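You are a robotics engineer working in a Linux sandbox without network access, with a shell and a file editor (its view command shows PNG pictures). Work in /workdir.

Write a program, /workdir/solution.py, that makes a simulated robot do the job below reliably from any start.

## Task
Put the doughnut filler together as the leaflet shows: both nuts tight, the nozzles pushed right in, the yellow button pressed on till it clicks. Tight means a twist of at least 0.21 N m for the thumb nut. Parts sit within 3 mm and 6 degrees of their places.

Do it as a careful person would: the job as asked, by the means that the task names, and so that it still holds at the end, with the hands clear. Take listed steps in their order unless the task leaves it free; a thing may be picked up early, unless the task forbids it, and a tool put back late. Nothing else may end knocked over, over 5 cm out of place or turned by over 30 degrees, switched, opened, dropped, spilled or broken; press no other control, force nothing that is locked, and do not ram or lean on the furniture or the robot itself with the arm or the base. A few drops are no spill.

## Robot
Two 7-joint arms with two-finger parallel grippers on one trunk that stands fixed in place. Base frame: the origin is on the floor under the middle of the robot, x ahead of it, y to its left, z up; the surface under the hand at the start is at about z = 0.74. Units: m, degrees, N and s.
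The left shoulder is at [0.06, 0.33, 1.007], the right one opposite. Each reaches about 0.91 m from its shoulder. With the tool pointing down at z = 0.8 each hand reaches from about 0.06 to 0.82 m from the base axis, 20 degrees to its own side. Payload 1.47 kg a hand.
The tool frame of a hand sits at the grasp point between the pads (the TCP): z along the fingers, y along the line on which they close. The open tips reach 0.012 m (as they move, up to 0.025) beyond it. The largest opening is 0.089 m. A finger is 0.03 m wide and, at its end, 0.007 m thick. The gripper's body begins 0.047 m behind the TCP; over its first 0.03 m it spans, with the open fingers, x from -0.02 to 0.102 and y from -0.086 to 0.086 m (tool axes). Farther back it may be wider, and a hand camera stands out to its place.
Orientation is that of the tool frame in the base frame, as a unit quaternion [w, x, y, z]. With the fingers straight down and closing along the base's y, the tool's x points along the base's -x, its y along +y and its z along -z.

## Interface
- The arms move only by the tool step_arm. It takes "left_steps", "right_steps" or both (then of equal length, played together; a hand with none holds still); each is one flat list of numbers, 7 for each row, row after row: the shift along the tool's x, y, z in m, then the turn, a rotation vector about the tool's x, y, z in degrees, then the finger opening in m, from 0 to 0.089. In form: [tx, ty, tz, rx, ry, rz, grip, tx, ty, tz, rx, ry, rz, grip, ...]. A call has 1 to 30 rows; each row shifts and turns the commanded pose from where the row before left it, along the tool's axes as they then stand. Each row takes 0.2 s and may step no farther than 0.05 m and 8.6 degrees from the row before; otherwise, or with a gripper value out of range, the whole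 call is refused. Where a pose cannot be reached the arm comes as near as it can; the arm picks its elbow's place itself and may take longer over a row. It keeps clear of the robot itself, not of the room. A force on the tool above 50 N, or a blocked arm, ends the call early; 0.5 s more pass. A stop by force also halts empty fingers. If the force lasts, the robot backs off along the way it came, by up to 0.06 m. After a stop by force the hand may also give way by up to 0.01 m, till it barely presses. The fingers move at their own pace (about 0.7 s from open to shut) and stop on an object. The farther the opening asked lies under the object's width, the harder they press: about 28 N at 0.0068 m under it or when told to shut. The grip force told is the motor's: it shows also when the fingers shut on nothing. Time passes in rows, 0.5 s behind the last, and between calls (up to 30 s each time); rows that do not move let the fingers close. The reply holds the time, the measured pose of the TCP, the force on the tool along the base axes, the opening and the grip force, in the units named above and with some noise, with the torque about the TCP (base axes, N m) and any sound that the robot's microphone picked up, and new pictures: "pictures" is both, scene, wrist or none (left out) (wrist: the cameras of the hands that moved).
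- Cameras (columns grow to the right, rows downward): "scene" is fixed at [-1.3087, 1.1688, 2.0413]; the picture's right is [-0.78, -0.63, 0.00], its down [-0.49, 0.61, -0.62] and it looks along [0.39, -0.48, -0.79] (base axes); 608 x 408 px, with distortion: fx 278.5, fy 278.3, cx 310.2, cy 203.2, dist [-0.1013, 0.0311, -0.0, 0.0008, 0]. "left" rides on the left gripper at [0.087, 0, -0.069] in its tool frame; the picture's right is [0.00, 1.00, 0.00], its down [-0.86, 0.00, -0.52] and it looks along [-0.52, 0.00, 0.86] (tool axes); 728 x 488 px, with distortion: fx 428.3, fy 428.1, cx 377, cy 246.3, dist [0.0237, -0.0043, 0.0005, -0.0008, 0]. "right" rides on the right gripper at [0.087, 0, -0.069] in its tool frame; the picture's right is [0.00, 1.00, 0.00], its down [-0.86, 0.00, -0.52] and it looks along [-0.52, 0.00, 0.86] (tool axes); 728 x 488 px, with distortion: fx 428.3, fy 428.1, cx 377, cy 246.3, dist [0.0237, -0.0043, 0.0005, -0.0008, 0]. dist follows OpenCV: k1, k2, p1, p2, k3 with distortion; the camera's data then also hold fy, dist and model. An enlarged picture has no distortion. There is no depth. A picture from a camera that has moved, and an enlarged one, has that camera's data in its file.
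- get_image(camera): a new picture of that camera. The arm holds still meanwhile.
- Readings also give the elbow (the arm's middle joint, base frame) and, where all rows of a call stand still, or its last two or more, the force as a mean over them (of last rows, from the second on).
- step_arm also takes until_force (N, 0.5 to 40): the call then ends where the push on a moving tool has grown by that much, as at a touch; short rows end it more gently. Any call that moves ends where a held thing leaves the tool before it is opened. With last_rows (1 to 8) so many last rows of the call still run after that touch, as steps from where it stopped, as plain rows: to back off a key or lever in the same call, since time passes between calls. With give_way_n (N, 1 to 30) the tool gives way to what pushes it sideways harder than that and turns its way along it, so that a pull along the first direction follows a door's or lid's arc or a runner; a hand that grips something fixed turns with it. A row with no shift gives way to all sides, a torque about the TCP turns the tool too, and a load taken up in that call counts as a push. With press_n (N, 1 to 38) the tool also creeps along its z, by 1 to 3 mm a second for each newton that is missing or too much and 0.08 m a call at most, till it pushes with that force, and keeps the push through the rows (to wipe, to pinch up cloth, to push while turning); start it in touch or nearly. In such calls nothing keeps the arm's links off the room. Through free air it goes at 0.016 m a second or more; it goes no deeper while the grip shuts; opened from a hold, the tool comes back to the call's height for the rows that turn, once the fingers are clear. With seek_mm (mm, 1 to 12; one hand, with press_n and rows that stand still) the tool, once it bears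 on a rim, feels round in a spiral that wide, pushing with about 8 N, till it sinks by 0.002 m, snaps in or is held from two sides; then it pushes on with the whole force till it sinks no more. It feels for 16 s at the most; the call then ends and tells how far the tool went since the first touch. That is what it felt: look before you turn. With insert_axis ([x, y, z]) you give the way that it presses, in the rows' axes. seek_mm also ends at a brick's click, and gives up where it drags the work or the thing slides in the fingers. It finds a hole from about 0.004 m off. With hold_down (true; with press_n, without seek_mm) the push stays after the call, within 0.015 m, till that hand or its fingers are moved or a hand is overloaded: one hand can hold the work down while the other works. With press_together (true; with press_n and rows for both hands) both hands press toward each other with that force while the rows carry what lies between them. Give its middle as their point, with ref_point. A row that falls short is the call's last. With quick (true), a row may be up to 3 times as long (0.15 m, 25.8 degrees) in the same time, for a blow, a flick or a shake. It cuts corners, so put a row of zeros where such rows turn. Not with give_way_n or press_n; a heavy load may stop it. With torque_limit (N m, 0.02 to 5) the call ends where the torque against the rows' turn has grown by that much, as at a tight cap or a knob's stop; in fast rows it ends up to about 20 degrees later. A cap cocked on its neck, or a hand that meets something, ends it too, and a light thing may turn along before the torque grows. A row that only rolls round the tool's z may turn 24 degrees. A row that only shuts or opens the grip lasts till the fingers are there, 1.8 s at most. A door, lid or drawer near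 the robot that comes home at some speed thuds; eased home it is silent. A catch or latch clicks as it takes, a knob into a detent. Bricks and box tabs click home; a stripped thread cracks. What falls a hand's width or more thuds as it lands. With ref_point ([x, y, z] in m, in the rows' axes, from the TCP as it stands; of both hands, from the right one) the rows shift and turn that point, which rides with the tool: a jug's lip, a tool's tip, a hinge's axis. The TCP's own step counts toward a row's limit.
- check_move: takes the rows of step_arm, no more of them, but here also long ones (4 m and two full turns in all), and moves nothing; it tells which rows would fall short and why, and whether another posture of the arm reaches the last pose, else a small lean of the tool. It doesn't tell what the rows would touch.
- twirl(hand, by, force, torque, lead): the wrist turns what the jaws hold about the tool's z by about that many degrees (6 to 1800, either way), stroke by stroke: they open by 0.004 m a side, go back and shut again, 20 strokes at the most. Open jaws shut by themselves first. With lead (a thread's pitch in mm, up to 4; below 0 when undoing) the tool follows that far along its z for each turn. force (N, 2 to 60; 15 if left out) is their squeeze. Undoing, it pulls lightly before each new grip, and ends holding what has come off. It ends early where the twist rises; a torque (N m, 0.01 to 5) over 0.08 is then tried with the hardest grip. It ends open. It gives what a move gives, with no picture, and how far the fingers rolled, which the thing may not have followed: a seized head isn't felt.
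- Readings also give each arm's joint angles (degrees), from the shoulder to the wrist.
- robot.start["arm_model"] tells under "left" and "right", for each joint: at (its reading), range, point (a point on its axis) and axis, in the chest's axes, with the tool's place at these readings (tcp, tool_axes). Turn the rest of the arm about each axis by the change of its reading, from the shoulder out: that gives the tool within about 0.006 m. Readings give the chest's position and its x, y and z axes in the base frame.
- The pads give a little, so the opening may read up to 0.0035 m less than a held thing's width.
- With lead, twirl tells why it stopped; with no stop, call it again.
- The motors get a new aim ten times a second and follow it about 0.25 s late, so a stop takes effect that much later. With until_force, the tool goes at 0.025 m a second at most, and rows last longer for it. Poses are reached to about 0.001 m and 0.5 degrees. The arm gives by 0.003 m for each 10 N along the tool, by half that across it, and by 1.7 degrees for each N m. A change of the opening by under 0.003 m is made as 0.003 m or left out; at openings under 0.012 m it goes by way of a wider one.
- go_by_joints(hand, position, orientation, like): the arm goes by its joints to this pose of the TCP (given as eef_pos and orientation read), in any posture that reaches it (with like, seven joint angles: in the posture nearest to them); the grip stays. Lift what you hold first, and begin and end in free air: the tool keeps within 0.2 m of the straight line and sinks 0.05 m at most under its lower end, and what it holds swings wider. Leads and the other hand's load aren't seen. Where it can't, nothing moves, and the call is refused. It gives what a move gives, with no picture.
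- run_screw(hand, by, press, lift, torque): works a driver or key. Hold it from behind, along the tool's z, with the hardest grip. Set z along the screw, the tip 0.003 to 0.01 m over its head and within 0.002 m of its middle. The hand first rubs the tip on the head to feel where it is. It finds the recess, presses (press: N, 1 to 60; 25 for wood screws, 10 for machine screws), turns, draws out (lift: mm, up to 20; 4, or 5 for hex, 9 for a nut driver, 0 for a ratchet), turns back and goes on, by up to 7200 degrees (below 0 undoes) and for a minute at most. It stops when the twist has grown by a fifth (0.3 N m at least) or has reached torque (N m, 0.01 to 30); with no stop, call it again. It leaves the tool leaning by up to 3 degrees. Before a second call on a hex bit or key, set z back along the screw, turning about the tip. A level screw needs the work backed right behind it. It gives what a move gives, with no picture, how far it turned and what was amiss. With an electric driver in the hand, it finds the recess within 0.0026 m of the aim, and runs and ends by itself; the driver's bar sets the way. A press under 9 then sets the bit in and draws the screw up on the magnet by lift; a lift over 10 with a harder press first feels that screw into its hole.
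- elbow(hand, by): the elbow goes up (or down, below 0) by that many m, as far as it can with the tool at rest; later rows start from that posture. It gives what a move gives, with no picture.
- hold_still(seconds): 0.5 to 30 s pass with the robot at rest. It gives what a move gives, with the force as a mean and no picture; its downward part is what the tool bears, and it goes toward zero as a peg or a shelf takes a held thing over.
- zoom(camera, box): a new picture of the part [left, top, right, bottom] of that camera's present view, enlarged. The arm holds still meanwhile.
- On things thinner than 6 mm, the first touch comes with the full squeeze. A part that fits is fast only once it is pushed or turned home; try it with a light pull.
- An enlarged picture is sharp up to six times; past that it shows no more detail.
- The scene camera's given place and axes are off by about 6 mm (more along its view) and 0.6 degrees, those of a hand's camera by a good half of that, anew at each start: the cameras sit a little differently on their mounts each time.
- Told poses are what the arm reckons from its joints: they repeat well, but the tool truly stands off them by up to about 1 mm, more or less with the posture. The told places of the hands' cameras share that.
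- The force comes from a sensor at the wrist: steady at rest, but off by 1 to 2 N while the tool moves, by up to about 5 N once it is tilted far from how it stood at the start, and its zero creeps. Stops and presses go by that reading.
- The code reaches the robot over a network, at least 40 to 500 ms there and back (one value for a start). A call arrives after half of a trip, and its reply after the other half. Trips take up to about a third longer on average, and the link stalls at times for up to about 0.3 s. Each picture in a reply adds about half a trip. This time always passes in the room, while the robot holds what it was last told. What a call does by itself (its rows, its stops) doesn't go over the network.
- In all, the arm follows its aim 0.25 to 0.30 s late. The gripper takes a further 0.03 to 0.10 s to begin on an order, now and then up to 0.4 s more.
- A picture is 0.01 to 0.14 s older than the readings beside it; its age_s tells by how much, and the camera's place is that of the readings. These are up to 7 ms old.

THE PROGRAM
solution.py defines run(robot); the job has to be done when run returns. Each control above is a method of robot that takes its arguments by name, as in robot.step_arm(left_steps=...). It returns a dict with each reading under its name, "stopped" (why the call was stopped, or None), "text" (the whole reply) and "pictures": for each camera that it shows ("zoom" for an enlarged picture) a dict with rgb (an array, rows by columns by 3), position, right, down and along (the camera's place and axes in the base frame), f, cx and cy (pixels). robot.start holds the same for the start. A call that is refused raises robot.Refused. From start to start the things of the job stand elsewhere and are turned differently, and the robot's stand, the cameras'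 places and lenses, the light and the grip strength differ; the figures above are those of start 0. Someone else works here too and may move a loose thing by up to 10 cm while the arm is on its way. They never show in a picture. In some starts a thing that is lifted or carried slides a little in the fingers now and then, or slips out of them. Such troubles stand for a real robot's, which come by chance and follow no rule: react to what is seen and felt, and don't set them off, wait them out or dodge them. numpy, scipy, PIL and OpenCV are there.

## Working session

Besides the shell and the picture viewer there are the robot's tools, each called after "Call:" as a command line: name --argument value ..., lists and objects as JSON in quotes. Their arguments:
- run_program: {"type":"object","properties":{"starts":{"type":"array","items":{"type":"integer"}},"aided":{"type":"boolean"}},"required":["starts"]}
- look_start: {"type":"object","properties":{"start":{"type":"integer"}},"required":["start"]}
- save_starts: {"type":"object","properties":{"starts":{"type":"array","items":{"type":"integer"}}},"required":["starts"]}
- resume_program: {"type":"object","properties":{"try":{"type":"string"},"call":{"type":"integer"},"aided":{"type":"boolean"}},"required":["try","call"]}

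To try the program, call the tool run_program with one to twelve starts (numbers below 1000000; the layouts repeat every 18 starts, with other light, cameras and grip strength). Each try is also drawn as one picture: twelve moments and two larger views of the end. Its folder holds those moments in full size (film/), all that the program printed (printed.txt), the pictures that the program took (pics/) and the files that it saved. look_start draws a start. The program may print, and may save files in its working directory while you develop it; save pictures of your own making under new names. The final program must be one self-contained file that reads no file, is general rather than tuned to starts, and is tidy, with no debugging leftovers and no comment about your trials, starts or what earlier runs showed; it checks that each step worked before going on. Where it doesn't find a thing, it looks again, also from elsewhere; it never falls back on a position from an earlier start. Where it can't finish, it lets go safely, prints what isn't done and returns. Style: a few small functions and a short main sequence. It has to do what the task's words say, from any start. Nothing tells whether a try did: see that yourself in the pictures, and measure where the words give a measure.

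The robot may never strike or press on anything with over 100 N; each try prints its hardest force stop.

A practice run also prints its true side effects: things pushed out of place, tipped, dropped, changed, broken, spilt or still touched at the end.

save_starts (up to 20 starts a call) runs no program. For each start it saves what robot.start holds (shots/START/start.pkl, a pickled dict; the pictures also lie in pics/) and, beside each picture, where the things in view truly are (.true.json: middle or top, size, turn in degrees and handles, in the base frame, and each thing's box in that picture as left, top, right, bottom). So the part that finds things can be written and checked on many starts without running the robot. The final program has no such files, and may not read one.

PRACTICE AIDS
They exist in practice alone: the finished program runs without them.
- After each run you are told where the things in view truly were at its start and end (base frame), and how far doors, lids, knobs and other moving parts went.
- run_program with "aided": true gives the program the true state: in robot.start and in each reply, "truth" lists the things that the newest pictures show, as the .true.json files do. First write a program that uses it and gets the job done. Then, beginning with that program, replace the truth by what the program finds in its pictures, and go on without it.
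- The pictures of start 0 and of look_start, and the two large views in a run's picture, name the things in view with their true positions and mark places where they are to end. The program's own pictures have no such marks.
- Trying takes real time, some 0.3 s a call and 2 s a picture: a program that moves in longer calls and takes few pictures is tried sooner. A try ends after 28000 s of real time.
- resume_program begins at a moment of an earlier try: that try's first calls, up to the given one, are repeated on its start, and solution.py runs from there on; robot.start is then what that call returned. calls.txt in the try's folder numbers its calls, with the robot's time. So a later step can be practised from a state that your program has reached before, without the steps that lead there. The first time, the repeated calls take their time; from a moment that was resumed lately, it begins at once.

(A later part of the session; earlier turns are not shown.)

View /workdir/dev/a.png

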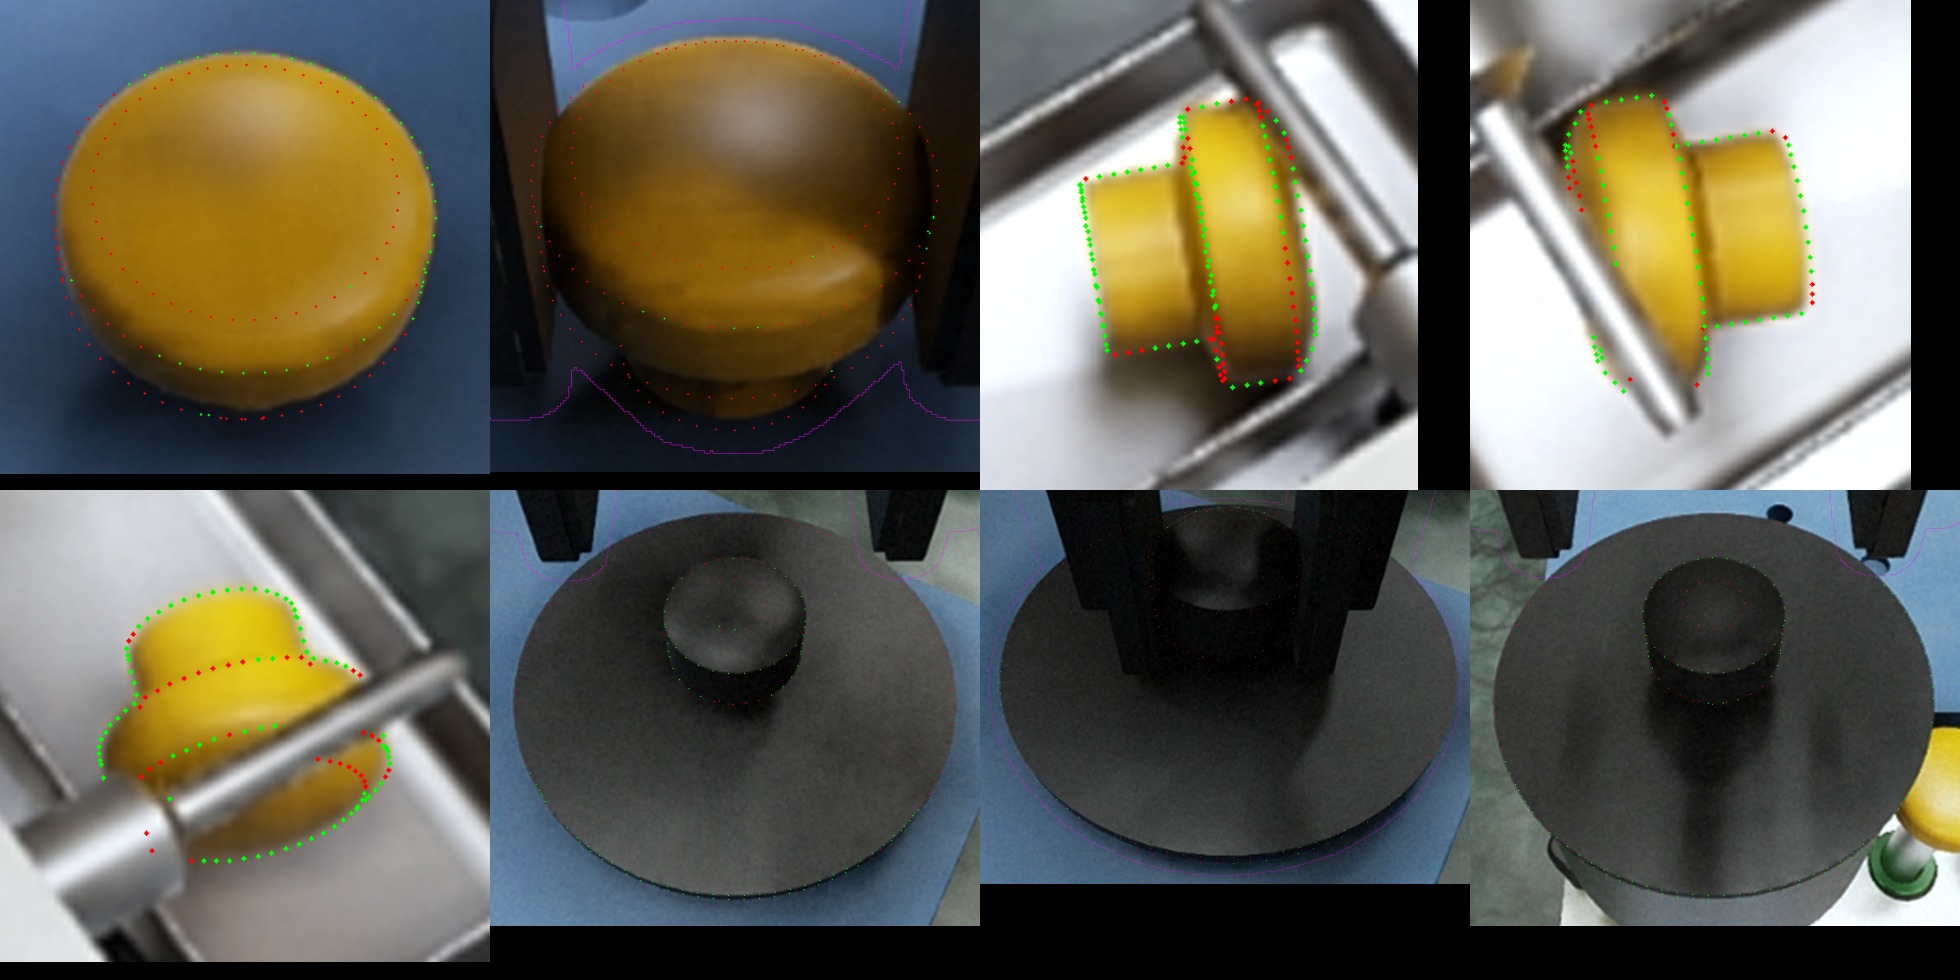

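```bash
cd /workdir && wc -l src/* dev/*.py && cat src/a_geo.py src/b_parts.py
```

```text
   187 src/a_geo.py
   137 src/b_parts.py
   216 src/c_vision.py
   156 src/d_arm.py
   205 src/e_survey.py
   123 src/f_plan.py
   351 src/g_task.py
    49 src/z_dev.py
    58 dev/ba.py
     9 dev/calv.py
    20 dev/dims.py
     6 dev/ed.py
    19 dev/f2.py
    63 dev/fitdims.py
    23 dev/geo.py
    17 dev/kin.py
    29 dev/lay.py
   104 dev/lib0.py
     4 dev/m1.py
    25 dev/m2.py
    18 dev/m3.py
    11 dev/m4.py
    14 dev/mk.py
    46 dev/mock.py
    13 dev/mont.py
     9 dev/r1.py
    27 dev/r2.py
    18 dev/r3.py
    84 dev/r4.py
    20 dev/r5.py
    63 dev/t.py
    19 dev/t1.py
     8 dev/t2.py
    19 dev/t3.py
    21 dev/t4.py
    18 dev/t5.py
    20 dev/t6.py
    16 dev/t7.py
    10 dev/x1.py
     4 dev/x2.py
    10 dev/x3.py
    17 dev/x4.py
     8 dev/x5.py
    16 dev/x6.py
    19 dev/y1.py
  2329 total
"""Assembles the doughnut filler in the leaflet's order.

Lengths are in mm and angles in degrees; a pose is a 4 x 4 matrix in the robot's base frame.
Parts are modelled by boxes and cones, found by fitting the models' edges to the hand cameras'
pictures, and put in place with guarded moves.
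"""
import collections
import contextlib
import copy
import functools
import itertools

import cv2
import numpy as np
from scipy.ndimage import maximum_filter1d
from scipy.spatial.transform import Rotation

inv, norm = np.linalg.inv, np.linalg.norm
TABLE = 740.0
BOARD_TOP = 22.0
UP = np.array([0, 0, 1.0])


class Setback(Exception):
    """A step did not work out; it may be tried again."""


# ---------------------------------------------------------------- geometry

def pose(x=0.0, y=0.0, z=0.0, yaw=0.0, pitch=0.0, roll=0.0):
    T = np.eye(4)
    T[:3, :3] = Rotation.from_euler("ZYX", [yaw, pitch, roll], degrees=True).as_matrix()
    T[:3, 3] = x, y, z
    return T


def shifted(T, shift):
    T = T.copy()
    T[:3, 3] += shift
    return T


def twisted(delta):
    """The pose that shifts by delta[:3] and turns by the rotation vector delta[3:]."""
    T = pose(*delta[:3])
    T[:3, :3] = Rotation.from_rotvec(delta[3:], degrees=True).as_matrix()
    return T


def carry(T, points):
    return points @ T[:3, :3].T + T[:3, 3]


def turn_between(A, B):
    return Rotation.from_matrix(A[:3, :3].T @ B[:3, :3]).as_rotvec(degrees=True)


def between(A, B, share):
    return shifted(A @ twisted(np.r_[0, 0, 0, share * turn_between(A, B)]), share * (B - A)[:3, 3])


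def unit(v):
    return v / (norm(v, axis=-1, keepdims=True) + 1e-9)


def line(a, b, spacing):
    """Rows of (point, tangent) along a straight edge."""
    count = int(norm(b - a) / spacing + 0.5)
    points = a + np.outer((np.arange(count) + 0.5) / max(count, 1), b - a)
    return np.c_[points, np.tile(unit(b - a), (count, 1))]


def ring(radius, z, spacing, lobes):
    angle = np.linspace(0, 2 * np.pi, max(10, int(2 * np.pi * radius / spacing)), endpoint=False)
    radius = radius - lobes * np.cos(6 * angle)
    points = np.c_[radius * np.cos(angle), radius * np.sin(angle), np.full(len(angle), z)]
    return np.c_[points, unit(np.roll(points, 1, 0) - np.roll(points, -1, 0))]


class Box:
    """A box; of a `shiny` one, only the top's edges show well in a picture."""

    def __init__(self, length, width, z0, z1, at=np.eye(4), shiny=False):
        self.at, self.shiny = at @ pose(z=(z0 + z1) / 2), shiny
        self.half = np.array([length, width, z1 - z0]) / 2

    def distance(self, points):
        q = np.abs(points) - self.half
        return norm(np.maximum(q, 0), axis=-1) + np.minimum(q.max(-1), 0)

    def edges(self, spacing, eye=None):
        rows = []
        for axis, s1, s2 in itertools.product(range(3), (-1, 1), (-1, 1)):
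            along, n1, n2 = np.roll(np.eye(3), -axis, 0) * [[1], [s1], [s2]] * self.half
            if eye is None or not self.shiny or (n1 + n2)[2] > 0:
                rows.append(line(n1 + n2 - along, n1 + n2 + along, spacing))
        return np.vstack(rows)


class Cone:
    """A frustum round z, with six `lobes` this high; with no height it is just a circle, such as a hole's mouth."""

    def __init__(self, r0, z0, r1=None, z1=None, at=np.eye(4), lobes=0.0):
        self.at, self.r0, self.z0, self.lobes = at, r0, z0, lobes
        self.r1, self.z1 = (r0, z0) if r1 is None else (r1, z1)
        self.slope = (self.r1 - r0) / max(self.z1 - z0, 1e-6)

    def distance(self, points):
        z = points[..., 2]
        wall = self.r0 - self.lobes + self.slope * (np.clip(z, self.z0, self.z1) - self.z0)
        side = (np.hypot(points[..., 0], points[..., 1]) - wall) / np.hypot(1, self.slope)
        return np.maximum(side, np.maximum(self.z0 - z, z - self.z1))

    def edges(self, spacing, eye=None):
        rows = [ring(self.r1, self.z1, spacing, self.lobes)]
        if self.z1 == self.z0:
            return rows[0]
        sides = np.arange(4) * np.pi / 2
        if eye is not None:
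            cosine = (self.r0 + self.slope * (eye[2] - self.z0)) / norm(eye[:2])
            sides = np.arctan2(eye[1], eye[0]) + np.array([-1, 1]) * np.arccos(cosine) if abs(cosine) < 1 else []
        for angle in sides:
            out = np.array([np.cos(angle), np.sin(angle), 0])
            rows.append(line(self.r0 * out + [0, 0, self.z0], self.r1 * out + [0, 0, self.z1], spacing))
        return np.vstack(rows + [ring(self.r0, self.z0, spacing, self.lobes)])


def turned(*profile, **options):
    """The cones of a turned part, from its (radius, height) corners."""
    return [Cone(*a, *b, **options) for a, b in zip(profile, profile[1:]) if b[1] > a[1]]


class Body:
    def __init__(self, solids, place=None, spacing=5.0):
        self.solids, self.pose, self.spacing = solids, place, spacing
        self.clouds = [carry(solid.at, solid.edges(5.0)[:, :3]) for solid in solids]
        self.hull = np.vstack(self.clouds)
        self.middle = (self.hull.min(0) + self.hull.max(0)) / 2
        self.radius = norm(self.hull - self.middle, axis=1).max()

    def edges(self, spacing, eye=None):
        rows = []
        for solid in self.solids:
            e = solid.edges(spacing, None if eye is None else carry(inv(solid.at), eye))
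            rows.append(np.c_[carry(solid.at, e[:, :3]), e[:, 3:] @ solid.at[:3, :3].T])
        return np.vstack(rows)

    def distance(self, points, place=None):
        """Signed distance of points from the body; far ones get a lower bound."""
        local = carry(inv(self.pose if place is None else place), points)
        distance = norm(local - self.middle, axis=-1) - self.radius
        near = distance < 15
        if near.any():
            distance[near] = np.min([s.distance(carry(inv(s.at), local[near])) for s in self.solids], axis=0)
        return distance

    def centre(self):
        return carry(self.pose, self.middle)

    def top(self):
        return carry(self.pose, self.hull)[:, 2].max()


def gap(body, place, other, other_place):
    if norm(carry(place, body.middle) - carry(other_place, other.middle)) > body.radius + other.radius + 15:
        return 15.0
    return min(other.distance(carry(place, body.hull), other_place).min(),
               body.distance(carry(other_place, other.hull), place).min())


def clearance(body, place, others):
    """The least gap between a body at this place and the other bodies or the table."""
    return min([carry(place, body.hull)[:, 2].min() - TABLE] + [gap(body, place, other, other.pose) for other in others])


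def cell(points):
    """Where points lie on a relief map, as (column, row)."""
    return np.clip(points[..., :2] / 5 + [20.5, 220.5], 0, [259, 439]).astype(np.int32)


def relief(placed, up=1):
    """A map, 5 mm a cell, of how high these (body, pose) pairs reach; with up=-1, of minus how low."""
    image = np.full((440, 260), -1e4, np.float32)
    clouds = [carry(place, cloud) * [1, 1, up] for body, place in placed for cloud in body.clouds]
    for cloud in sorted(clouds, key=lambda cloud: cloud[:, 2].max()):
        cv2.fillConvexPoly(image, cv2.convexHull(cell(cloud)), cloud[:, 2].max())
    return image


# ---------------------------------------------------------------- the parts

DOWN = pose(pitch=180)                  # fingers straight down
STUD_X, PLINTH_Y, PLINTH_TOP, STUD_TOP = 78.0, 40.0, 60.0, 127.0
VALVE_X, SLEEVE_X, PORT_X, PORT_Z = -34.0, 40.0, 32.0, 15.0
FENCE_Y, DECK = -40.0, 28.0


class Part(Body):
    """A piece of the filler, with its origin in the middle of its underside.

    It is pinched across `width` at one of `spots`, which then lies one of `depths` behind the fingertips.
    It fits in so many `ways` round its axis, it can rest at these `tilts`, and it may have a telling `hue`.
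    """

    def __init__(self, name, solids, width, spots, depths, ways=24, leans=range(-165, 181, 15), rolls=(0,),
                 tilts=(0,), hue=None, spacing=1.5):
        super().__init__(solids, spacing=spacing)
        self.name, self.width, self.ways, self.tilts, self.hue = name, width, ways, tilts, hue
        self.choices, self.depths = (spots, leans, rolls, depths), depths

    def alike(self, place):
        return [place @ pose(yaw=360 * k / self.ways) for k in range(self.ways)]

    def grasps(self):
        """(awkwardness, tool pose in the part's frame), the plainest first."""
        found, spots = [], self.choices[0]
        offsets, flips = ((0, 10, -10), (0,)) if self.ways > 2 else ((0,), (0, 180)[:3 - self.ways])
        for spot, lean, roll, depth, offset, flip in itertools.product(*self.choices, offsets, flips):
            grasp = pose(*spot, flip, lean, roll) @ DOWN @ pose(offset, 0, depth - fingertip(self.width))
            if self.width < 5 or gap(self, np.eye(4), gripper(self.width + 3), grasp) > 0:
                cost = (norm(np.subtract(spot, spots[0])) + abs(depth - self.depths[0]) + abs(offset)) / 20
                found.append((cost + (abs(roll) + min(abs(lean), abs(abs(lean) - 90) + 15)) / 30, grasp))
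        return sorted(found, key=lambda item: item[0])


def holes(z, valve_radius):
    radii = {-STUD_X: 4.5, VALVE_X: valve_radius, SLEEVE_X: 13.4, STUD_X: 4.5}
    return [Cone(radius, z, at=pose(x)) for x, radius in radii.items()]


def make_base():
    solids = [Box(216.7, 156.6, 0, DECK, shiny=True), Box(182, 53.4, DECK, PLINTH_TOP, pose(0, PLINTH_Y), shiny=True)]
    for side in (-1, 1):
        solids += turned((3.9, PLINTH_TOP), (3.9, STUD_TOP - 1.2), (2.9, STUD_TOP), at=pose(side * STUD_X, PLINTH_Y))
        solids.append(Box(2.4, 63.5, DECK, DECK + 6, pose(side * 62.5, FENCE_Y)))
        solids += [Box(32, 2.4, DECK, DECK + 6, pose(side * 46, FENCE_Y + y)) for y in (-30.5, 30.5)]
    spots = [(x, PLINTH_Y, PLINTH_TOP - 10) for x in (0, -25, 25)]
    return Part("base", solids, 56, spots, (10, 5), 1, (0, 15, -15, 30, -30), (0, 6, -6, 12, -12), spacing=4)


def make_parts():
    ports = [Cone(5.2, 0, at=pose(x, -28, PORT_Z, roll=90)) for x in (-PORT_X, PORT_X)]
    collar = [Cone(18.3, 8, 18.3, 23.6, pose(VALVE_X)), Cone(13.4, 23.6, at=pose(VALVE_X))]
    pan = [Box(length, width, 0, 20, pose(side * x, side * y), shiny=True)
           for length, width, x, y in ((120, 1.2, 0, 27.4), (1.2, 56, 59.4, 0)) for side in (-1, 1)]
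    valve = turned((8, 0), (9.7, 2.3), (9.7, 8), (5.9, 10.1), (5.9, 26))
    sleeve = turned((12.6, 0), (12.6, 31.6)) + [Cone(8.2, 31.6), Cone(8.2, 0)]
    nut = turned((8.5, 0), (8.5, 17.5)) + turned((14.4, 17.5), (14.4, 27.5), (12.4, 30), lobes=0.63)
    nozzle = turned((3, 0), (5, 6), (5, 20), (8.5, 20), (8.5, 42), (3.5, 46), (3.5, 91))
    plunger = turned((7.6, 0), (7.6, 85), (4.9, 85), (4.9, 96.5))
    button = turned((12, 0), (12, 15), (19, 15), (19, 25), (15, 28))
    hopper = turned((10.5, 0), (13, 8), (13, 18), (18, 18), (18, 32), (47.7, 76), (47.7, 146)) + [Cone(46, 146)]
    lid = turned((45, 0), (45, 6), (49, 6), (49, 9), (7, 9), (7, 22), (14, 22), (14, 34), (6, 37))
    flat, along = dict(leans=(0, 15, -15, 30, -30, 45, -45), spacing=3), (0, -25, 25, -50, 50)
    parts = [
        make_base(),
        Part("pan", pan, 56, [(x, 0, 20) for x in along[:3]], (12, 7), 2, **flat),
        Part("block", [Box(184, 56, 0, 42)] + holes(42, 10.4) + ports, 56, [(x, 0, 30) for x in along], (18, 8), 1, **flat),
        Part("valve", valve, 12, [(0, 0, 22), (0, 0, 24)], (4.5, 9), tilts=(0, 102), hue=0),
        Part("sleeve", sleeve, 25, [(0, 0, 25), (0, 0, 18)], (7, 4), tilts=(0, 90), hue=135),
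        Part("gasket", [Box(184, 52, 0, 3)] + holes(3, 10.3), 52, [(x, 0, 1.5) for x in along], (4, 1), 1, hue=22, **flat),
        Part("plate", [Box(184, 56, 0, 8)] + holes(8, 13.4) + collar, 56, [(x, 0, 4) for x in along], (5, 2), 1, **flat),
        *(Part(f"nut {n}", nut, 28.5, [(0, 0, 23)], (4.5, 9), tilts=(0, 71, 90, 180)) for n in (1, 2)),
        *(Part(f"nozzle {n}", nozzle, 17, [(0, 0, 33)], (7, 11, 4), 72, tilts=(90,)) for n in (1, 2)),
        Part("plunger", plunger, 15.2, [(0, 0, 72), (0, 0, 55)], (12, 5), tilts=(0, 90)),
        Part("button", button, 38, [(0, 0, 20)], (10, 5), tilts=(0, 65, 90, 180), hue=50, spacing=2),
        Part("hopper", hopper, 4, [(0, 45.6, 134), (0, -45.6, 134)], (12, 5), leans=range(-60, 61, 15), tilts=(0, 64, 90), spacing=4),
        Part("lid", lid, 28, [(0, 0, 28)], (11, 5), spacing=3),
    ]
    return {part.name: part for part in parts}


# Where to look first for each part: the rests that the two drying boards have for them.
RESTS = [
    {"gasket": pose(0, -128, 30), "plate": pose(0, -36, 30), "block": pose(0, 60, 22),
     "nozzle 1": pose(13.5, 140, 39, pitch=90), "nozzle 2": pose(-114.5, 140, 39, pitch=90)},
    {"pan": pose(-50, -128, 22), "valve": pose(80, -125, 22), "sleeve": pose(80, -50, 22),
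     "nut 1": pose(-90, -50, 15), "nut 2": pose(-15, -50, 15), "plunger": pose(30, 10, 4),
     "button": pose(-50, 8, 22), "hopper": pose(70, 105, 4), "lid": pose(-70, 105, 22)},
]

# The leaflet's order: part, what it goes on, its place there, how far it slides on along its own axis,
# and how much of that way is left to its weight, its thread or its catch.
Step = collections.namedtuple("Step", "part host seat travel left", defaults=[0])
STEPS = [
    Step("pan", "base", pose(0, FENCE_Y, DECK), 6),
    Step("block", "base", pose(0, PLINTH_Y, PLINTH_TOP), 67),
    Step("valve", "block", pose(VALVE_X, 0, 26), 16),
    Step("sleeve", "block", pose(SLEEVE_X, 0, 26), 16),
    Step("gasket", "base", pose(0, PLINTH_Y, PLINTH_TOP + 42), 25, 3),
    Step("plate", "base", pose(0, PLINTH_Y, PLINTH_TOP + 45), 22),
    Step("nut 1", "base", pose(-STUD_X, PLINTH_Y, PLINTH_TOP + 53), 14, 7.3),
    Step("nut 2", "base", pose(STUD_X, PLINTH_Y, PLINTH_TOP + 53), 14, 7.3),
    Step("nozzle 1", "block", pose(-PORT_X, -8, PORT_Z, roll=90), 20),
    Step("nozzle 2", "block", pose(PORT_X, -8, PORT_Z, roll=90), 20),
    Step("plunger", "sleeve", pose(), 32),
    Step("button", "plunger", pose(z=85), 12, 2.5),
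    Step("hopper", "plate", pose(VALVE_X, 0, 6), 18),
    Step("lid", "hopper", pose(z=139), 7),
]


def gripper_solids(opening):
    """Fingers, links, palm, wrist and camera in the tool frame."""
    tip, solids = fingertip(opening), []
    for side in (-1, 1):
        inner = opening / 2
        solids += [Box(30, 7, tip - 10, tip, pose(0, side * (inner + 3.5))),
                   Box(30, 13, tip - 55, tip - 10, pose(0, side * (inner + 6.5))),
                   Box(16, 26, -85, tip - 62, pose(0, side * (39 + 0.76 * inner))),
                   Box(16, 22, tip - 70, tip - 42, pose(0, side * (inner + 20)))]
    return solids + [Box(46, 112, -77, -45), Box(72, 112, -150, -77), Box(34, 36, -124, -79, pose(-44)),
                     Cone(52, -270, 52, -150), Box(84, 40, -102, -60, pose(70))]


def fingertip(opening):
    """How far the tips reach beyond the TCP; they swing forward as they close."""
    return np.sqrt(55 ** 2 - (opening / 2 - 9) ** 2) - 30


@functools.lru_cache(None)
def gripper(opening):
    return Body(gripper_solids(opening))
```

```bash
cd /workdir && cat src/c_vision.py src/d_arm.py
```

```text
# ---------------------------------------------------------------- seeing

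FLAT = np.array([4, 4, 0, 0, 0, 3.0])    # how far a fit may move a resting thing: x, y, z and three turns
LOOSE = np.array([4, 4, 6, 8, 8, 8.0])
ARM_ERROR = np.array([0.4, 0.4, 0.4, 0.04, 0.04, 0.04])
RAY_STEPS = np.array([1.5, 3, 5, 8, 12, 17, 23, 30, 40, 52, 66, 82, 100, 125, 150])
OFFSETS = np.arange(-16, 16.1, 0.25)     # pixels across an edge


class View:
    """An undistorted hand-camera picture.

    `mount` is that camera's correction, shared by its views; `blockers` are point clouds that hide the table.
    """

    def __init__(self, picture, mount, blockers):
        self.K = np.array([[picture["f"], 0, picture["cx"]], [0, picture["fy"], picture["cy"]], [0, 0, 1]])
        self.told, self.mount = pose(*1000 * np.array(picture["position"])), mount
        axes = np.c_[picture["right"], picture["down"], picture["along"]]
        self.told[:3, :3] = Rotation.from_matrix(axes).as_matrix()
        rgb = np.ascontiguousarray(picture["rgb"])
        maps = cv2.initUndistortRectifyMap(self.K, np.array(picture["dist"]), None, self.K, rgb.shape[1::-1], cv2.CV_32F)
        self.rgb = cv2.remap(rgb, *maps, cv2.INTER_CUBIC, borderMode=cv2.BORDER_REPLICATE)
        smooth = cv2.GaussianBlur(self.rgb.astype(np.float32), (0, 0), 0.6)
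        self.slopes = [(2 * cv2.Sobel(smooth, cv2.CV_32F, *d)).astype(np.int16) for d in ((1, 0), (0, 1))]
        self.inside = np.pad(np.ones(np.subtract(rgb.shape[:2], 10), np.uint8), 5)
        self.open, self.responses = self.inside.copy(), {}
        for points in blockers:
            ahead = points[carry(inv(self.told), points)[:, 2] > 10]
            outline = cv2.convexHull(self.project(ahead).astype(np.int32))
            cv2.fillConvexPoly(self.open, outline, 0)
            cv2.polylines(self.open, [outline], True, 0, 16)

    def pose(self):
        return self.told @ twisted(self.mount)

    def project(self, points):
        q = carry(inv(self.pose()), points) @ self.K.T
        return q[..., :2] / np.maximum(q[..., 2:], 1)

    def pick(self, image, uv, *channel):
        """The image's values at these pixels; those outside get the border's."""
        u, v = [np.clip(uv[..., i] + 0.5, 0, image.shape[1 - i] - 1).astype(int) for i in (0, 1)]
        return image[(v, u) + channel]

    def outline(self, body, place, others=(), sparse=1):
        """The body's edge points that face the camera unhidden, and the edges' normals in the picture."""
        eye = self.pose()[:3, 3]
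        edges = body.edges(sparse * body.spacing, carry(inv(place), eye))
        points, tangents = carry(place, edges[:, :3]), edges[:, 3:] @ place[:3, :3].T
        rays = points[:, None] + unit(eye - points)[:, None] * RAY_STEPS[:, None]
        depth = np.min([body.distance(rays, place)] + [o.distance(rays) for o in others if o is not body], axis=0)
        along = self.project(points + 0.1 * tangents) - self.project(points)
        seen = (depth.min(1) > -0.1) & (norm(np.cross(tangents, unit(eye - points)), axis=1) > 0.3)
        return points[seen], unit(along[seen, ::-1] * [-1, 1])

    def response(self, spread):
        """For eight directions, how clear an edge lies within `spread` pixels."""
        if spread not in self.responses:
            gx, gy = np.float32(self.slopes) / 16
            angle = np.arctan2(2 * (gx * gy).sum(2), (gx * gx - gy * gy).sum(2)) / 2
            strength = np.clip(np.sqrt((gx * gx + gy * gy).sum(2)) / 14 - 0.2, 0, 1)
            disc = cv2.getStructuringElement(cv2.MORPH_ELLIPSE, (2 * spread + 1,) * 2)
            layers = [cv2.dilate(strength * (np.abs(np.cos(angle - k * np.pi / 8)) > 0.96), disc) for k in range(8)]
            self.responses = {spread: (255 * np.dstack(layers)).astype(np.uint8)}
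        return self.responses[spread]

    def probe(self, body, others, held=False):
        """For each edge point in sight: its place, how its picture moves with it, and the edges at OFFSETS."""
        points, normals = self.outline(body, body.pose, others)
        seen = self.pick(self.inside if held else self.open, self.project(points)) > 0
        points, normals = points[seen], normals[seen]
        if not len(points):
            return points, points, np.zeros((0, len(OFFSETS)))
        uv, tangents = self.project(points), normals[:, ::-1] * [-1, 1]
        probes = uv[:, None] + normals[:, None] * OFFSETS[:, None]
        slope = np.stack([sum(cv2.remap(g, (probes + k * tangents[:, None]).astype(np.float32), None, cv2.INTER_CUBIC)
                              for k in (-1.5, 0, 1.5)) / 48 for g in self.slopes], -1)
        across, along = [norm(np.einsum("nscd,nd->nsc", slope, d), axis=2) for d in (normals, tangents)]
        strength = np.maximum(across - 1.5 * along, 0) * (across >= maximum_filter1d(across, 5))
        strength[:, [0, -1]] = 0
        motion = np.stack([((self.project(points + 0.1 * e) - uv) * normals).sum(1) for e in np.eye(3)], 1) / 0.1
        return points, motion, strength ** 2 / (strength ** 2 + 25)


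def jacobian(frame, points, motion):
    """How edge points move in the picture as they are shifted and turned in this frame."""
    motion = motion @ frame[:3, :3]
    return np.c_[motion, np.radians(np.cross(carry(inv(frame), points), motion))]


def move(body, frame, delta):
    body.pose = frame @ twisted(delta) @ inv(frame) @ body.pose


def best_guess(J, edges, slack):
    """Tries many parameters within about `slack` of zero for those that put most points on edges."""
    random, best = np.random.default_rng(0), np.zeros((1, len(slack)))
    for pixels, blur in ((7, 1.8), (2, 1.2), (0.7, 0.8)):
        spread = np.linalg.cholesky(inv(J.T @ J / len(J) / pixels ** 2 * len(slack) / 2 + np.diag(slack ** -2.0)))
        tries = best[:, None] + random.normal(size=(len(best), 3000 // len(best), len(slack))) @ spread.T
        tries = np.vstack([best, *tries])
        gaps = np.arange(-12, 13) / 4
        worth = np.max([np.roll(edges, int(4 * g), 1) * np.exp(-0.5 * (g / blur) ** 2) for g in gaps], axis=0)
        worth[:, [0, -1]] = 0
        at = np.clip((tries @ J.T - OFFSETS[0]) * 4 + 0.5, 0, len(OFFSETS) - 1).astype(int)
        score = worth[np.arange(len(J)), at].mean(1) - 0.004 * ((tries / slack) ** 2).sum(1)
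        best = tries[np.argsort(-score)[:12]]
    return best[0]


def refine(J, edges, step, so_far, slack, reaches=(1.2, 1.0, 0.8, 0.7, 0.7)):
    """Least squares on the nearest edges; returns the step and how well each point then lies on an edge."""
    for reach in reaches:
        worth = edges * np.exp(-0.5 * ((OFFSETS - (J @ step)[:, None]) / reach) ** 2)
        weighted = J.T * worth.max(1)
        step = np.linalg.solve(weighted @ J + np.diag(slack ** -2.0),
                               weighted @ OFFSETS[worth.argmax(1)] - so_far / slack ** 2)
    return step, worth.max(1)


def fit(bodies, views, slack=FLAT, others=(), frame=None, held=False, least=8):
    """Moves the bodies as one onto the pictures' edges.

    Returns how well they fit, from 0 to 1, or NaN if fewer than `least` of their edge points are in sight.
    """
    frame = pose(*bodies[0].centre()) if frame is None else frame
    slack, total = np.maximum(slack, 1e-3), np.zeros(6)
    for first in (True, False):
        found = [view.probe(body, [*bodies, *others], held) for view in views for body in bodies]
        points, motion, edges = map(np.concatenate, zip(*found))
        if len(points) < (least if first else 1):
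            return np.nan
        J, some = jacobian(frame, points, motion), slice(None, None, 1 + len(points) // 500)
        step = best_guess(J[some], edges[some], slack) if first else np.zeros(6)
        step, worth = refine(J, edges, step, total, slack)
        total += step
        for body in bodies:
            move(body, frame, step)
    return worth.sum() / (len(worth) + 5)


def calibrate(bodies, views):
    """Finds one camera's mount, and the resting bodies' places, from where each view alone puts each body."""
    slack = np.r_[3, 3, 5, 0.3, 0.3, 0.3, np.tile(2 * FLAT, len(bodies)), np.tile(ARM_ERROR, len(views))] + 1e-3
    rows, misses = [], []
    for (i, body), (j, view) in itertools.product(enumerate(bodies, 1), enumerate(views, 1 + len(bodies))):
        points, motion, edges = view.probe(body, bodies)
        if len(points) < 100:
            continue
        own, free = jacobian(pose(*body.centre()), points, motion), np.array([6, 6, 6, 0.3, 0.3, 1.0])
        step, worth = refine(own, edges, best_guess(own, edges, free), 0, free)
        if worth.mean() > 0.35:
            J = np.zeros((len(points), len(slack)))
            J[:, :6] = J[:, 6 * j:6 * j + 6] = -jacobian(view.pose(), points, motion)
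            J[:, 6 * i:6 * i + 6] = own
            rows.append(J * np.sqrt(worth)[:, None])
            misses.append(own @ step * np.sqrt(worth))
    if len(rows) < 3:
        raise Setback("a hand camera could not be calibrated")
    J, so_far = np.vstack(rows), np.r_[views[0].mount, np.zeros(len(slack) - 6)]
    step = np.linalg.solve(J.T @ J + np.diag(slack ** -2.0), J.T @ np.concatenate(misses) - so_far / slack ** 2)
    views[0].mount += step[:6]
    for body, delta in zip(bodies, step[6:].reshape(-1, 6)):
        move(body, pose(*body.centre()), delta)


def scan(body, views, places, span, step):
    """Slides the body over a grid round each of these places; returns the best pose for each, best first."""
    ticks = np.arange(-span, span + 0.1, step)
    grid = np.array([(x, y, 0) for x in ticks for y in ticks])
    spreads = [int(np.clip(step * view.K[0, 0] / 2 / norm((view.pose() - places[0])[:3, 3]), 1, 5)) for view in views]
    ranked = []
    for place in places:
        score, count = np.zeros(len(grid)), np.full(len(grid), 25.0)
        for view, spread in zip(views, spreads):
            points, normals = view.outline(body, place, sparse=2)
            uv = view.project(points + grid[:, None])
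            direction = np.round(np.arctan2(normals[:, 1], normals[:, 0]) * 8 / np.pi).astype(int) % 8
            seen = view.pick(view.open, uv)
            score += (view.pick(view.response(spread), uv, direction) * seen).sum(1) / 255
            count += seen.sum(1)
        ranked.append(((score / count).max(), shifted(place, grid[(score / count).argmax()])))
    return sorted(ranked, key=lambda item: -item[0])


def hues(rgb):
    """Hue in degrees from -60 to 300, or NaN where the colour is pale or dark."""
    hsv = cv2.cvtColor(rgb.reshape(1, -1, 3).astype(np.float32), cv2.COLOR_RGB2HSV)[0]
    return np.where((hsv[:, 1] > 0.2) & (hsv[:, 2] > 35), (hsv[:, 0] + 60) % 360 - 60, np.nan)


def blue_boards(views):
    """Rough poses of the two blue drying boards, the left one first."""
    x, y = np.mgrid[150:1050:5, -900:1000:5]
    points = np.c_[x.ravel(), y.ravel(), np.full(x.size, TABLE + BOARD_TOP)]
    votes = np.zeros(x.size)
    for view in views:
        uv = view.project(points)
        votes += view.pick(view.open, uv) * np.where(np.abs(hues(view.pick(cv2.blur(view.rgb, (3, 3)), uv)) - 215) < 30, 1, -0.5)
    blue = cv2.morphologyEx((votes > 0).reshape(x.shape).astype(np.uint8), cv2.MORPH_OPEN, np.ones((2, 2)))
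    blue = cv2.morphologyEx(blue, cv2.MORPH_CLOSE, np.ones((11, 11)))
    matches = []
    for yaw in range(0, 180, 3):
        a, b, _ = np.abs(np.mgrid[-250:251:5, -250:251:5, :1].reshape(3, -1).T @ pose(yaw=yaw)[:3, :3]).T
        edge = np.maximum(a - 125, b - 165).reshape(101, 101)
        overlap = cv2.filter2D(np.float32(blue), -1, np.select([edge < 0, edge < 30], [1, -0.5]), borderType=0)
        matches += [(overlap.flat[i], yaw, i) for i in np.flatnonzero(overlap == cv2.dilate(overlap, np.ones((41, 41))))
                    if overlap.flat[i] > 1500]
    boards = []
    for _, yaw, i in sorted(matches, reverse=True):
        if all(norm(points[i, :2] - board[:2, 3]) > 240 for board in boards):
            boards.append(pose(*points[i, :2], TABLE, yaw))
    return sorted(boards[:2], key=lambda T: -T[1, 3])


# ---------------------------------------------------------------- the arms

CAMERA = pose(87, 0, -69, pitch=-31.1) @ pose(yaw=90)
WIDE = 89.0
JOINT_RANGES = np.array([[-140, 140], [-80, 118], [-175, 175], [38, 181], [-175, 175], [-95, 178], [-175, 175.0]])
UPPER_ARM, FOREARM, WRIST = np.array([[52.5, 0, 293], [-77.5, 0, 342.5], [-76, 0, 247]])


def about(axis, angles):
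    return Rotation.from_rotvec(np.outer(angles, np.eye(3)[axis])).as_matrix()


def posture(side, T):
    """The easiest joint angles for this tool pose and their strain (inf if out of reach); side is +1 for left."""
    q7 = np.radians(np.arange(-174, 175, 2.0)).repeat(2)
    R6 = T[:3, :3] @ np.diag([-1, -1, 1]) @ about(2, -q7)
    d6 = (T[:3, 3] - shoulder(side)) @ R6 - WRIST
    with np.errstate(invalid="ignore"):
        cosine = ((d6 ** 2).sum(1) - UPPER_ARM @ UPPER_ARM - FOREARM @ FOREARM) / 2 / norm(UPPER_ARM) / norm(FOREARM)
        q4 = np.arccos(cosine) + np.arctan2(*UPPER_ARM[::2]) - np.arctan2(*FOREARM[::2])
        d4 = about(1, -np.nan_to_num(q4)) @ UPPER_ARM + FOREARM
        swing = np.arccos(d4[:, 2] / np.hypot(d6[:, 0], d6[:, 2]))
    q6 = np.arctan2(-d6[:, 0], d6[:, 2]) + np.resize([1, -1], len(q7)) * swing
    solved = np.isfinite(q4 + q6)
    if not solved.any():
        return None, np.inf
    q4, q6, q7, d4, d6, R6 = (a[solved] for a in (q4, q6, q7, d4, d6, R6))
    d5 = np.einsum("nij,nj->ni", about(1, q6), d6)
    q5 = np.arctan2(-d5[:, 1] * d4[:, 0], d5[:, 0] * d4[:, 0])
    R3 = R6 @ about(1, -q6) @ about(2, -q5) @ about(1, -q4)
    q = np.c_[np.arctan2(R3[:, 1, 2], R3[:, 0, 2]), np.arccos(np.clip(R3[:, 2, 2], -1, 1)),
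              np.arctan2(R3[:, 2, 1], -R3[:, 2, 0]), q4, q5, q6, q7]
    q = np.degrees(q) * np.resize([-side, 1], 7)
    q = np.vstack([q, q * [1, -1, 1, 1, 1, 1, 1] + [180, 0, 180, 0, 0, 0, 0]])
    middle = JOINT_RANGES.mean(1)
    q = (q - middle + 180) % 360 - 180 + middle
    room = np.minimum(q - JOINT_RANGES[:, 0], JOINT_RANGES[:, 1] - q)
    strain = (q[:, 2] / 60) ** 2 + (q[:, 4] / 60) ** 2 + (np.maximum(0, 20 - room) ** 2).sum(1) / 200
    strain[(room.min(1) < 0) | (strain > 4)] = np.inf
    return q[strain.argmin()], strain.min()


def shoulder(side):
    return np.array([60, 330 * side, 1007.0])


class Arm:
    def __init__(self, robot, hand):
        self.robot, self.hand, self.side = robot, hand, 1 if hand == "left" else -1
        self.mount, self.opening = np.zeros(6), WIDE
        self.load, self.hold = None, None       # the held part and its pose in the tool frame
        self.seen = None                        # that pose as the camera alone makes it out
        self.origin = None                      # where the held part was taken from
        self.heard = ""                         # the sounds since this was last cleared
        self.read(robot.start)
        self.aim = self.pose                    # the commanded pose

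    def read(self, reply):
        self.reply, self.width = reply, 1000 * reply[self.hand + "_width"]
        self.force = np.array(reply[self.hand + "_ft_force"])
        self.pose = pose(*1000 * np.array(reply[self.hand + "_eef_pos"]))
        self.pose[:3, :3] = Rotation.from_quat(np.roll(reply[self.hand + "_orientation"], -1)).as_matrix()
        if self.load:
            self.load.pose = self.pose @ self.hold

    def call(self, control, aim=None, **arguments):
        """Works a control that is meant to end at `aim`; returns why it stopped early, if it did."""
        try:
            self.read(getattr(self.robot, control)(**arguments))
        except self.robot.Refused as refusal:
            raise Setback(f"{control} was refused: {refusal}") from None
        self.aim = self.pose if aim is None or self.reply["stopped"] or self.off(aim) > 8 else aim
        self.heard += "".join(line for line in self.reply["text"].splitlines() if line.startswith("heard"))
        if self.load and (not self.grips(self.load) or "left the tool" in (self.reply["stopped"] or "")):
            part, self.load = self.load, None
            raise Setback(f"the {part.name} slipped out of the fingers")
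        return self.reply["stopped"]

    def grips(self, part):
        return self.width > max(0.8, part.width - 5)

    def play(self, rows, aim=None, **options):
        """Plays rows of (shift, turn) at the present opening."""
        steps = [float(v) for row in rows for v in (*np.divide(row[:3], 1000), *row[3:], self.opening / 1000)]
        return self.call("step_arm", aim, **{self.hand + "_steps": steps}, **options)

    def follow(self, poses, **options):
        for first in range(0, len(poses), 30):
            leg = poses[first:first + 30]
            rows = [np.r_[(B - A)[:3, 3] @ A[:3, :3], turn_between(A, B)] for A, B in zip([self.aim, *leg], leg)]
            if self.play(rows, leg[-1], **options) or self.off(leg[-1]) > 8:
                break
        return self.reply["stopped"]

    def path(self, T, pace, roll=0.0):
        """Poses on the straight way to T, `pace` mm apart; so much of the turn is made by rolling the wrist."""
        unrolled = T @ pose(yaw=-roll)
        rows = max(norm((T - self.aim)[:3, 3]) / pace, (norm(turn_between(self.aim, unrolled)) + abs(roll)) / 7)
        return [between(self.aim, unrolled, s) @ pose(yaw=s * roll) for s in np.linspace(0, 1, int(rows + 2))[1:]]

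    def feel(self, T, pace, force):
        """Moves toward T till something pushes back with this force."""
        return self.follow(self.path(T, pace), until_force=force)

    def go(self, T, pace=35.0):
        """Glides through free air and makes sure of getting there."""
        stopped = self.follow(self.path(T, pace))
        if not stopped and self.off(T) > 2:
            note("  go: off by %.1f" % self.off(T))  #DEV
            self.aim = self.pose
            stopped = self.follow(self.path(T, 10))
        if stopped or self.off(T) > 8:
            raise Setback(f"the {self.hand} hand did not arrive ({stopped or 'out of reach'})")

    def off(self, T):
        return max(norm((T - self.pose)[:3, 3]), norm(turn_between(self.pose, T)))

    def swing(self, T):
        """Goes by the joints; for use between poses high over the table."""
        joints, strain = posture(self.side, T)
        if strain == np.inf:
            raise Setback(f"the {self.hand} hand cannot reach that far")
        orientation = np.roll(Rotation.from_matrix(T[:3, :3]).as_quat(), 1)
        if self.call("go_by_joints", T, hand=self.hand, position=(T[:3, 3] / 1000).tolist(),
                     orientation=orientation.tolist(), like=joints.tolist()):
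            raise Setback(f"the {self.hand} arm was stopped: {self.reply['stopped']}")

    def grip(self, opening):
        self.opening = float(np.clip(opening, 0, WIDE))
        self.play(np.zeros((1, 6)), self.aim)

    def look(self):
        self.play(np.zeros((1, 6)), self.aim, pictures="wrist")
        picture = self.reply["pictures"][self.hand]
        blockers = [carry(self.pose, cloud) for cloud in gripper(round(self.width)).clouds[:8]]
        if self.load:
            blockers.append(carry(self.load.pose, self.load.hull))
        return View(picture, self.mount, blockers)

    def outward(self, point):
        """The bearing of a point from this arm's shoulder."""
        dx, dy, _ = point - shoulder(self.side)
        return np.degrees(np.arctan2(dy, dx))

    def viewpoint(self, target, turn, height):
        """A tool pose, at least `height` up, whose camera looks at the target from about overhead."""
        for lean, tilt in itertools.product(range(0, 60, 8), (15, 30)):
            T = pose(*target, self.outward(target), -lean) @ pose(yaw=turn, pitch=tilt) @ DOWN
            sight = (T @ CAMERA)[:3, 2]
            T = shifted(T, -T[:3, :3] @ CAMERA[:3, 3])
            T = shifted(T, sight * (height - T[2, 3]) / sight[2])
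            if sight[2] < -0.6 and posture(self.side, T)[1] < 1.5:
                return T
        return None
```

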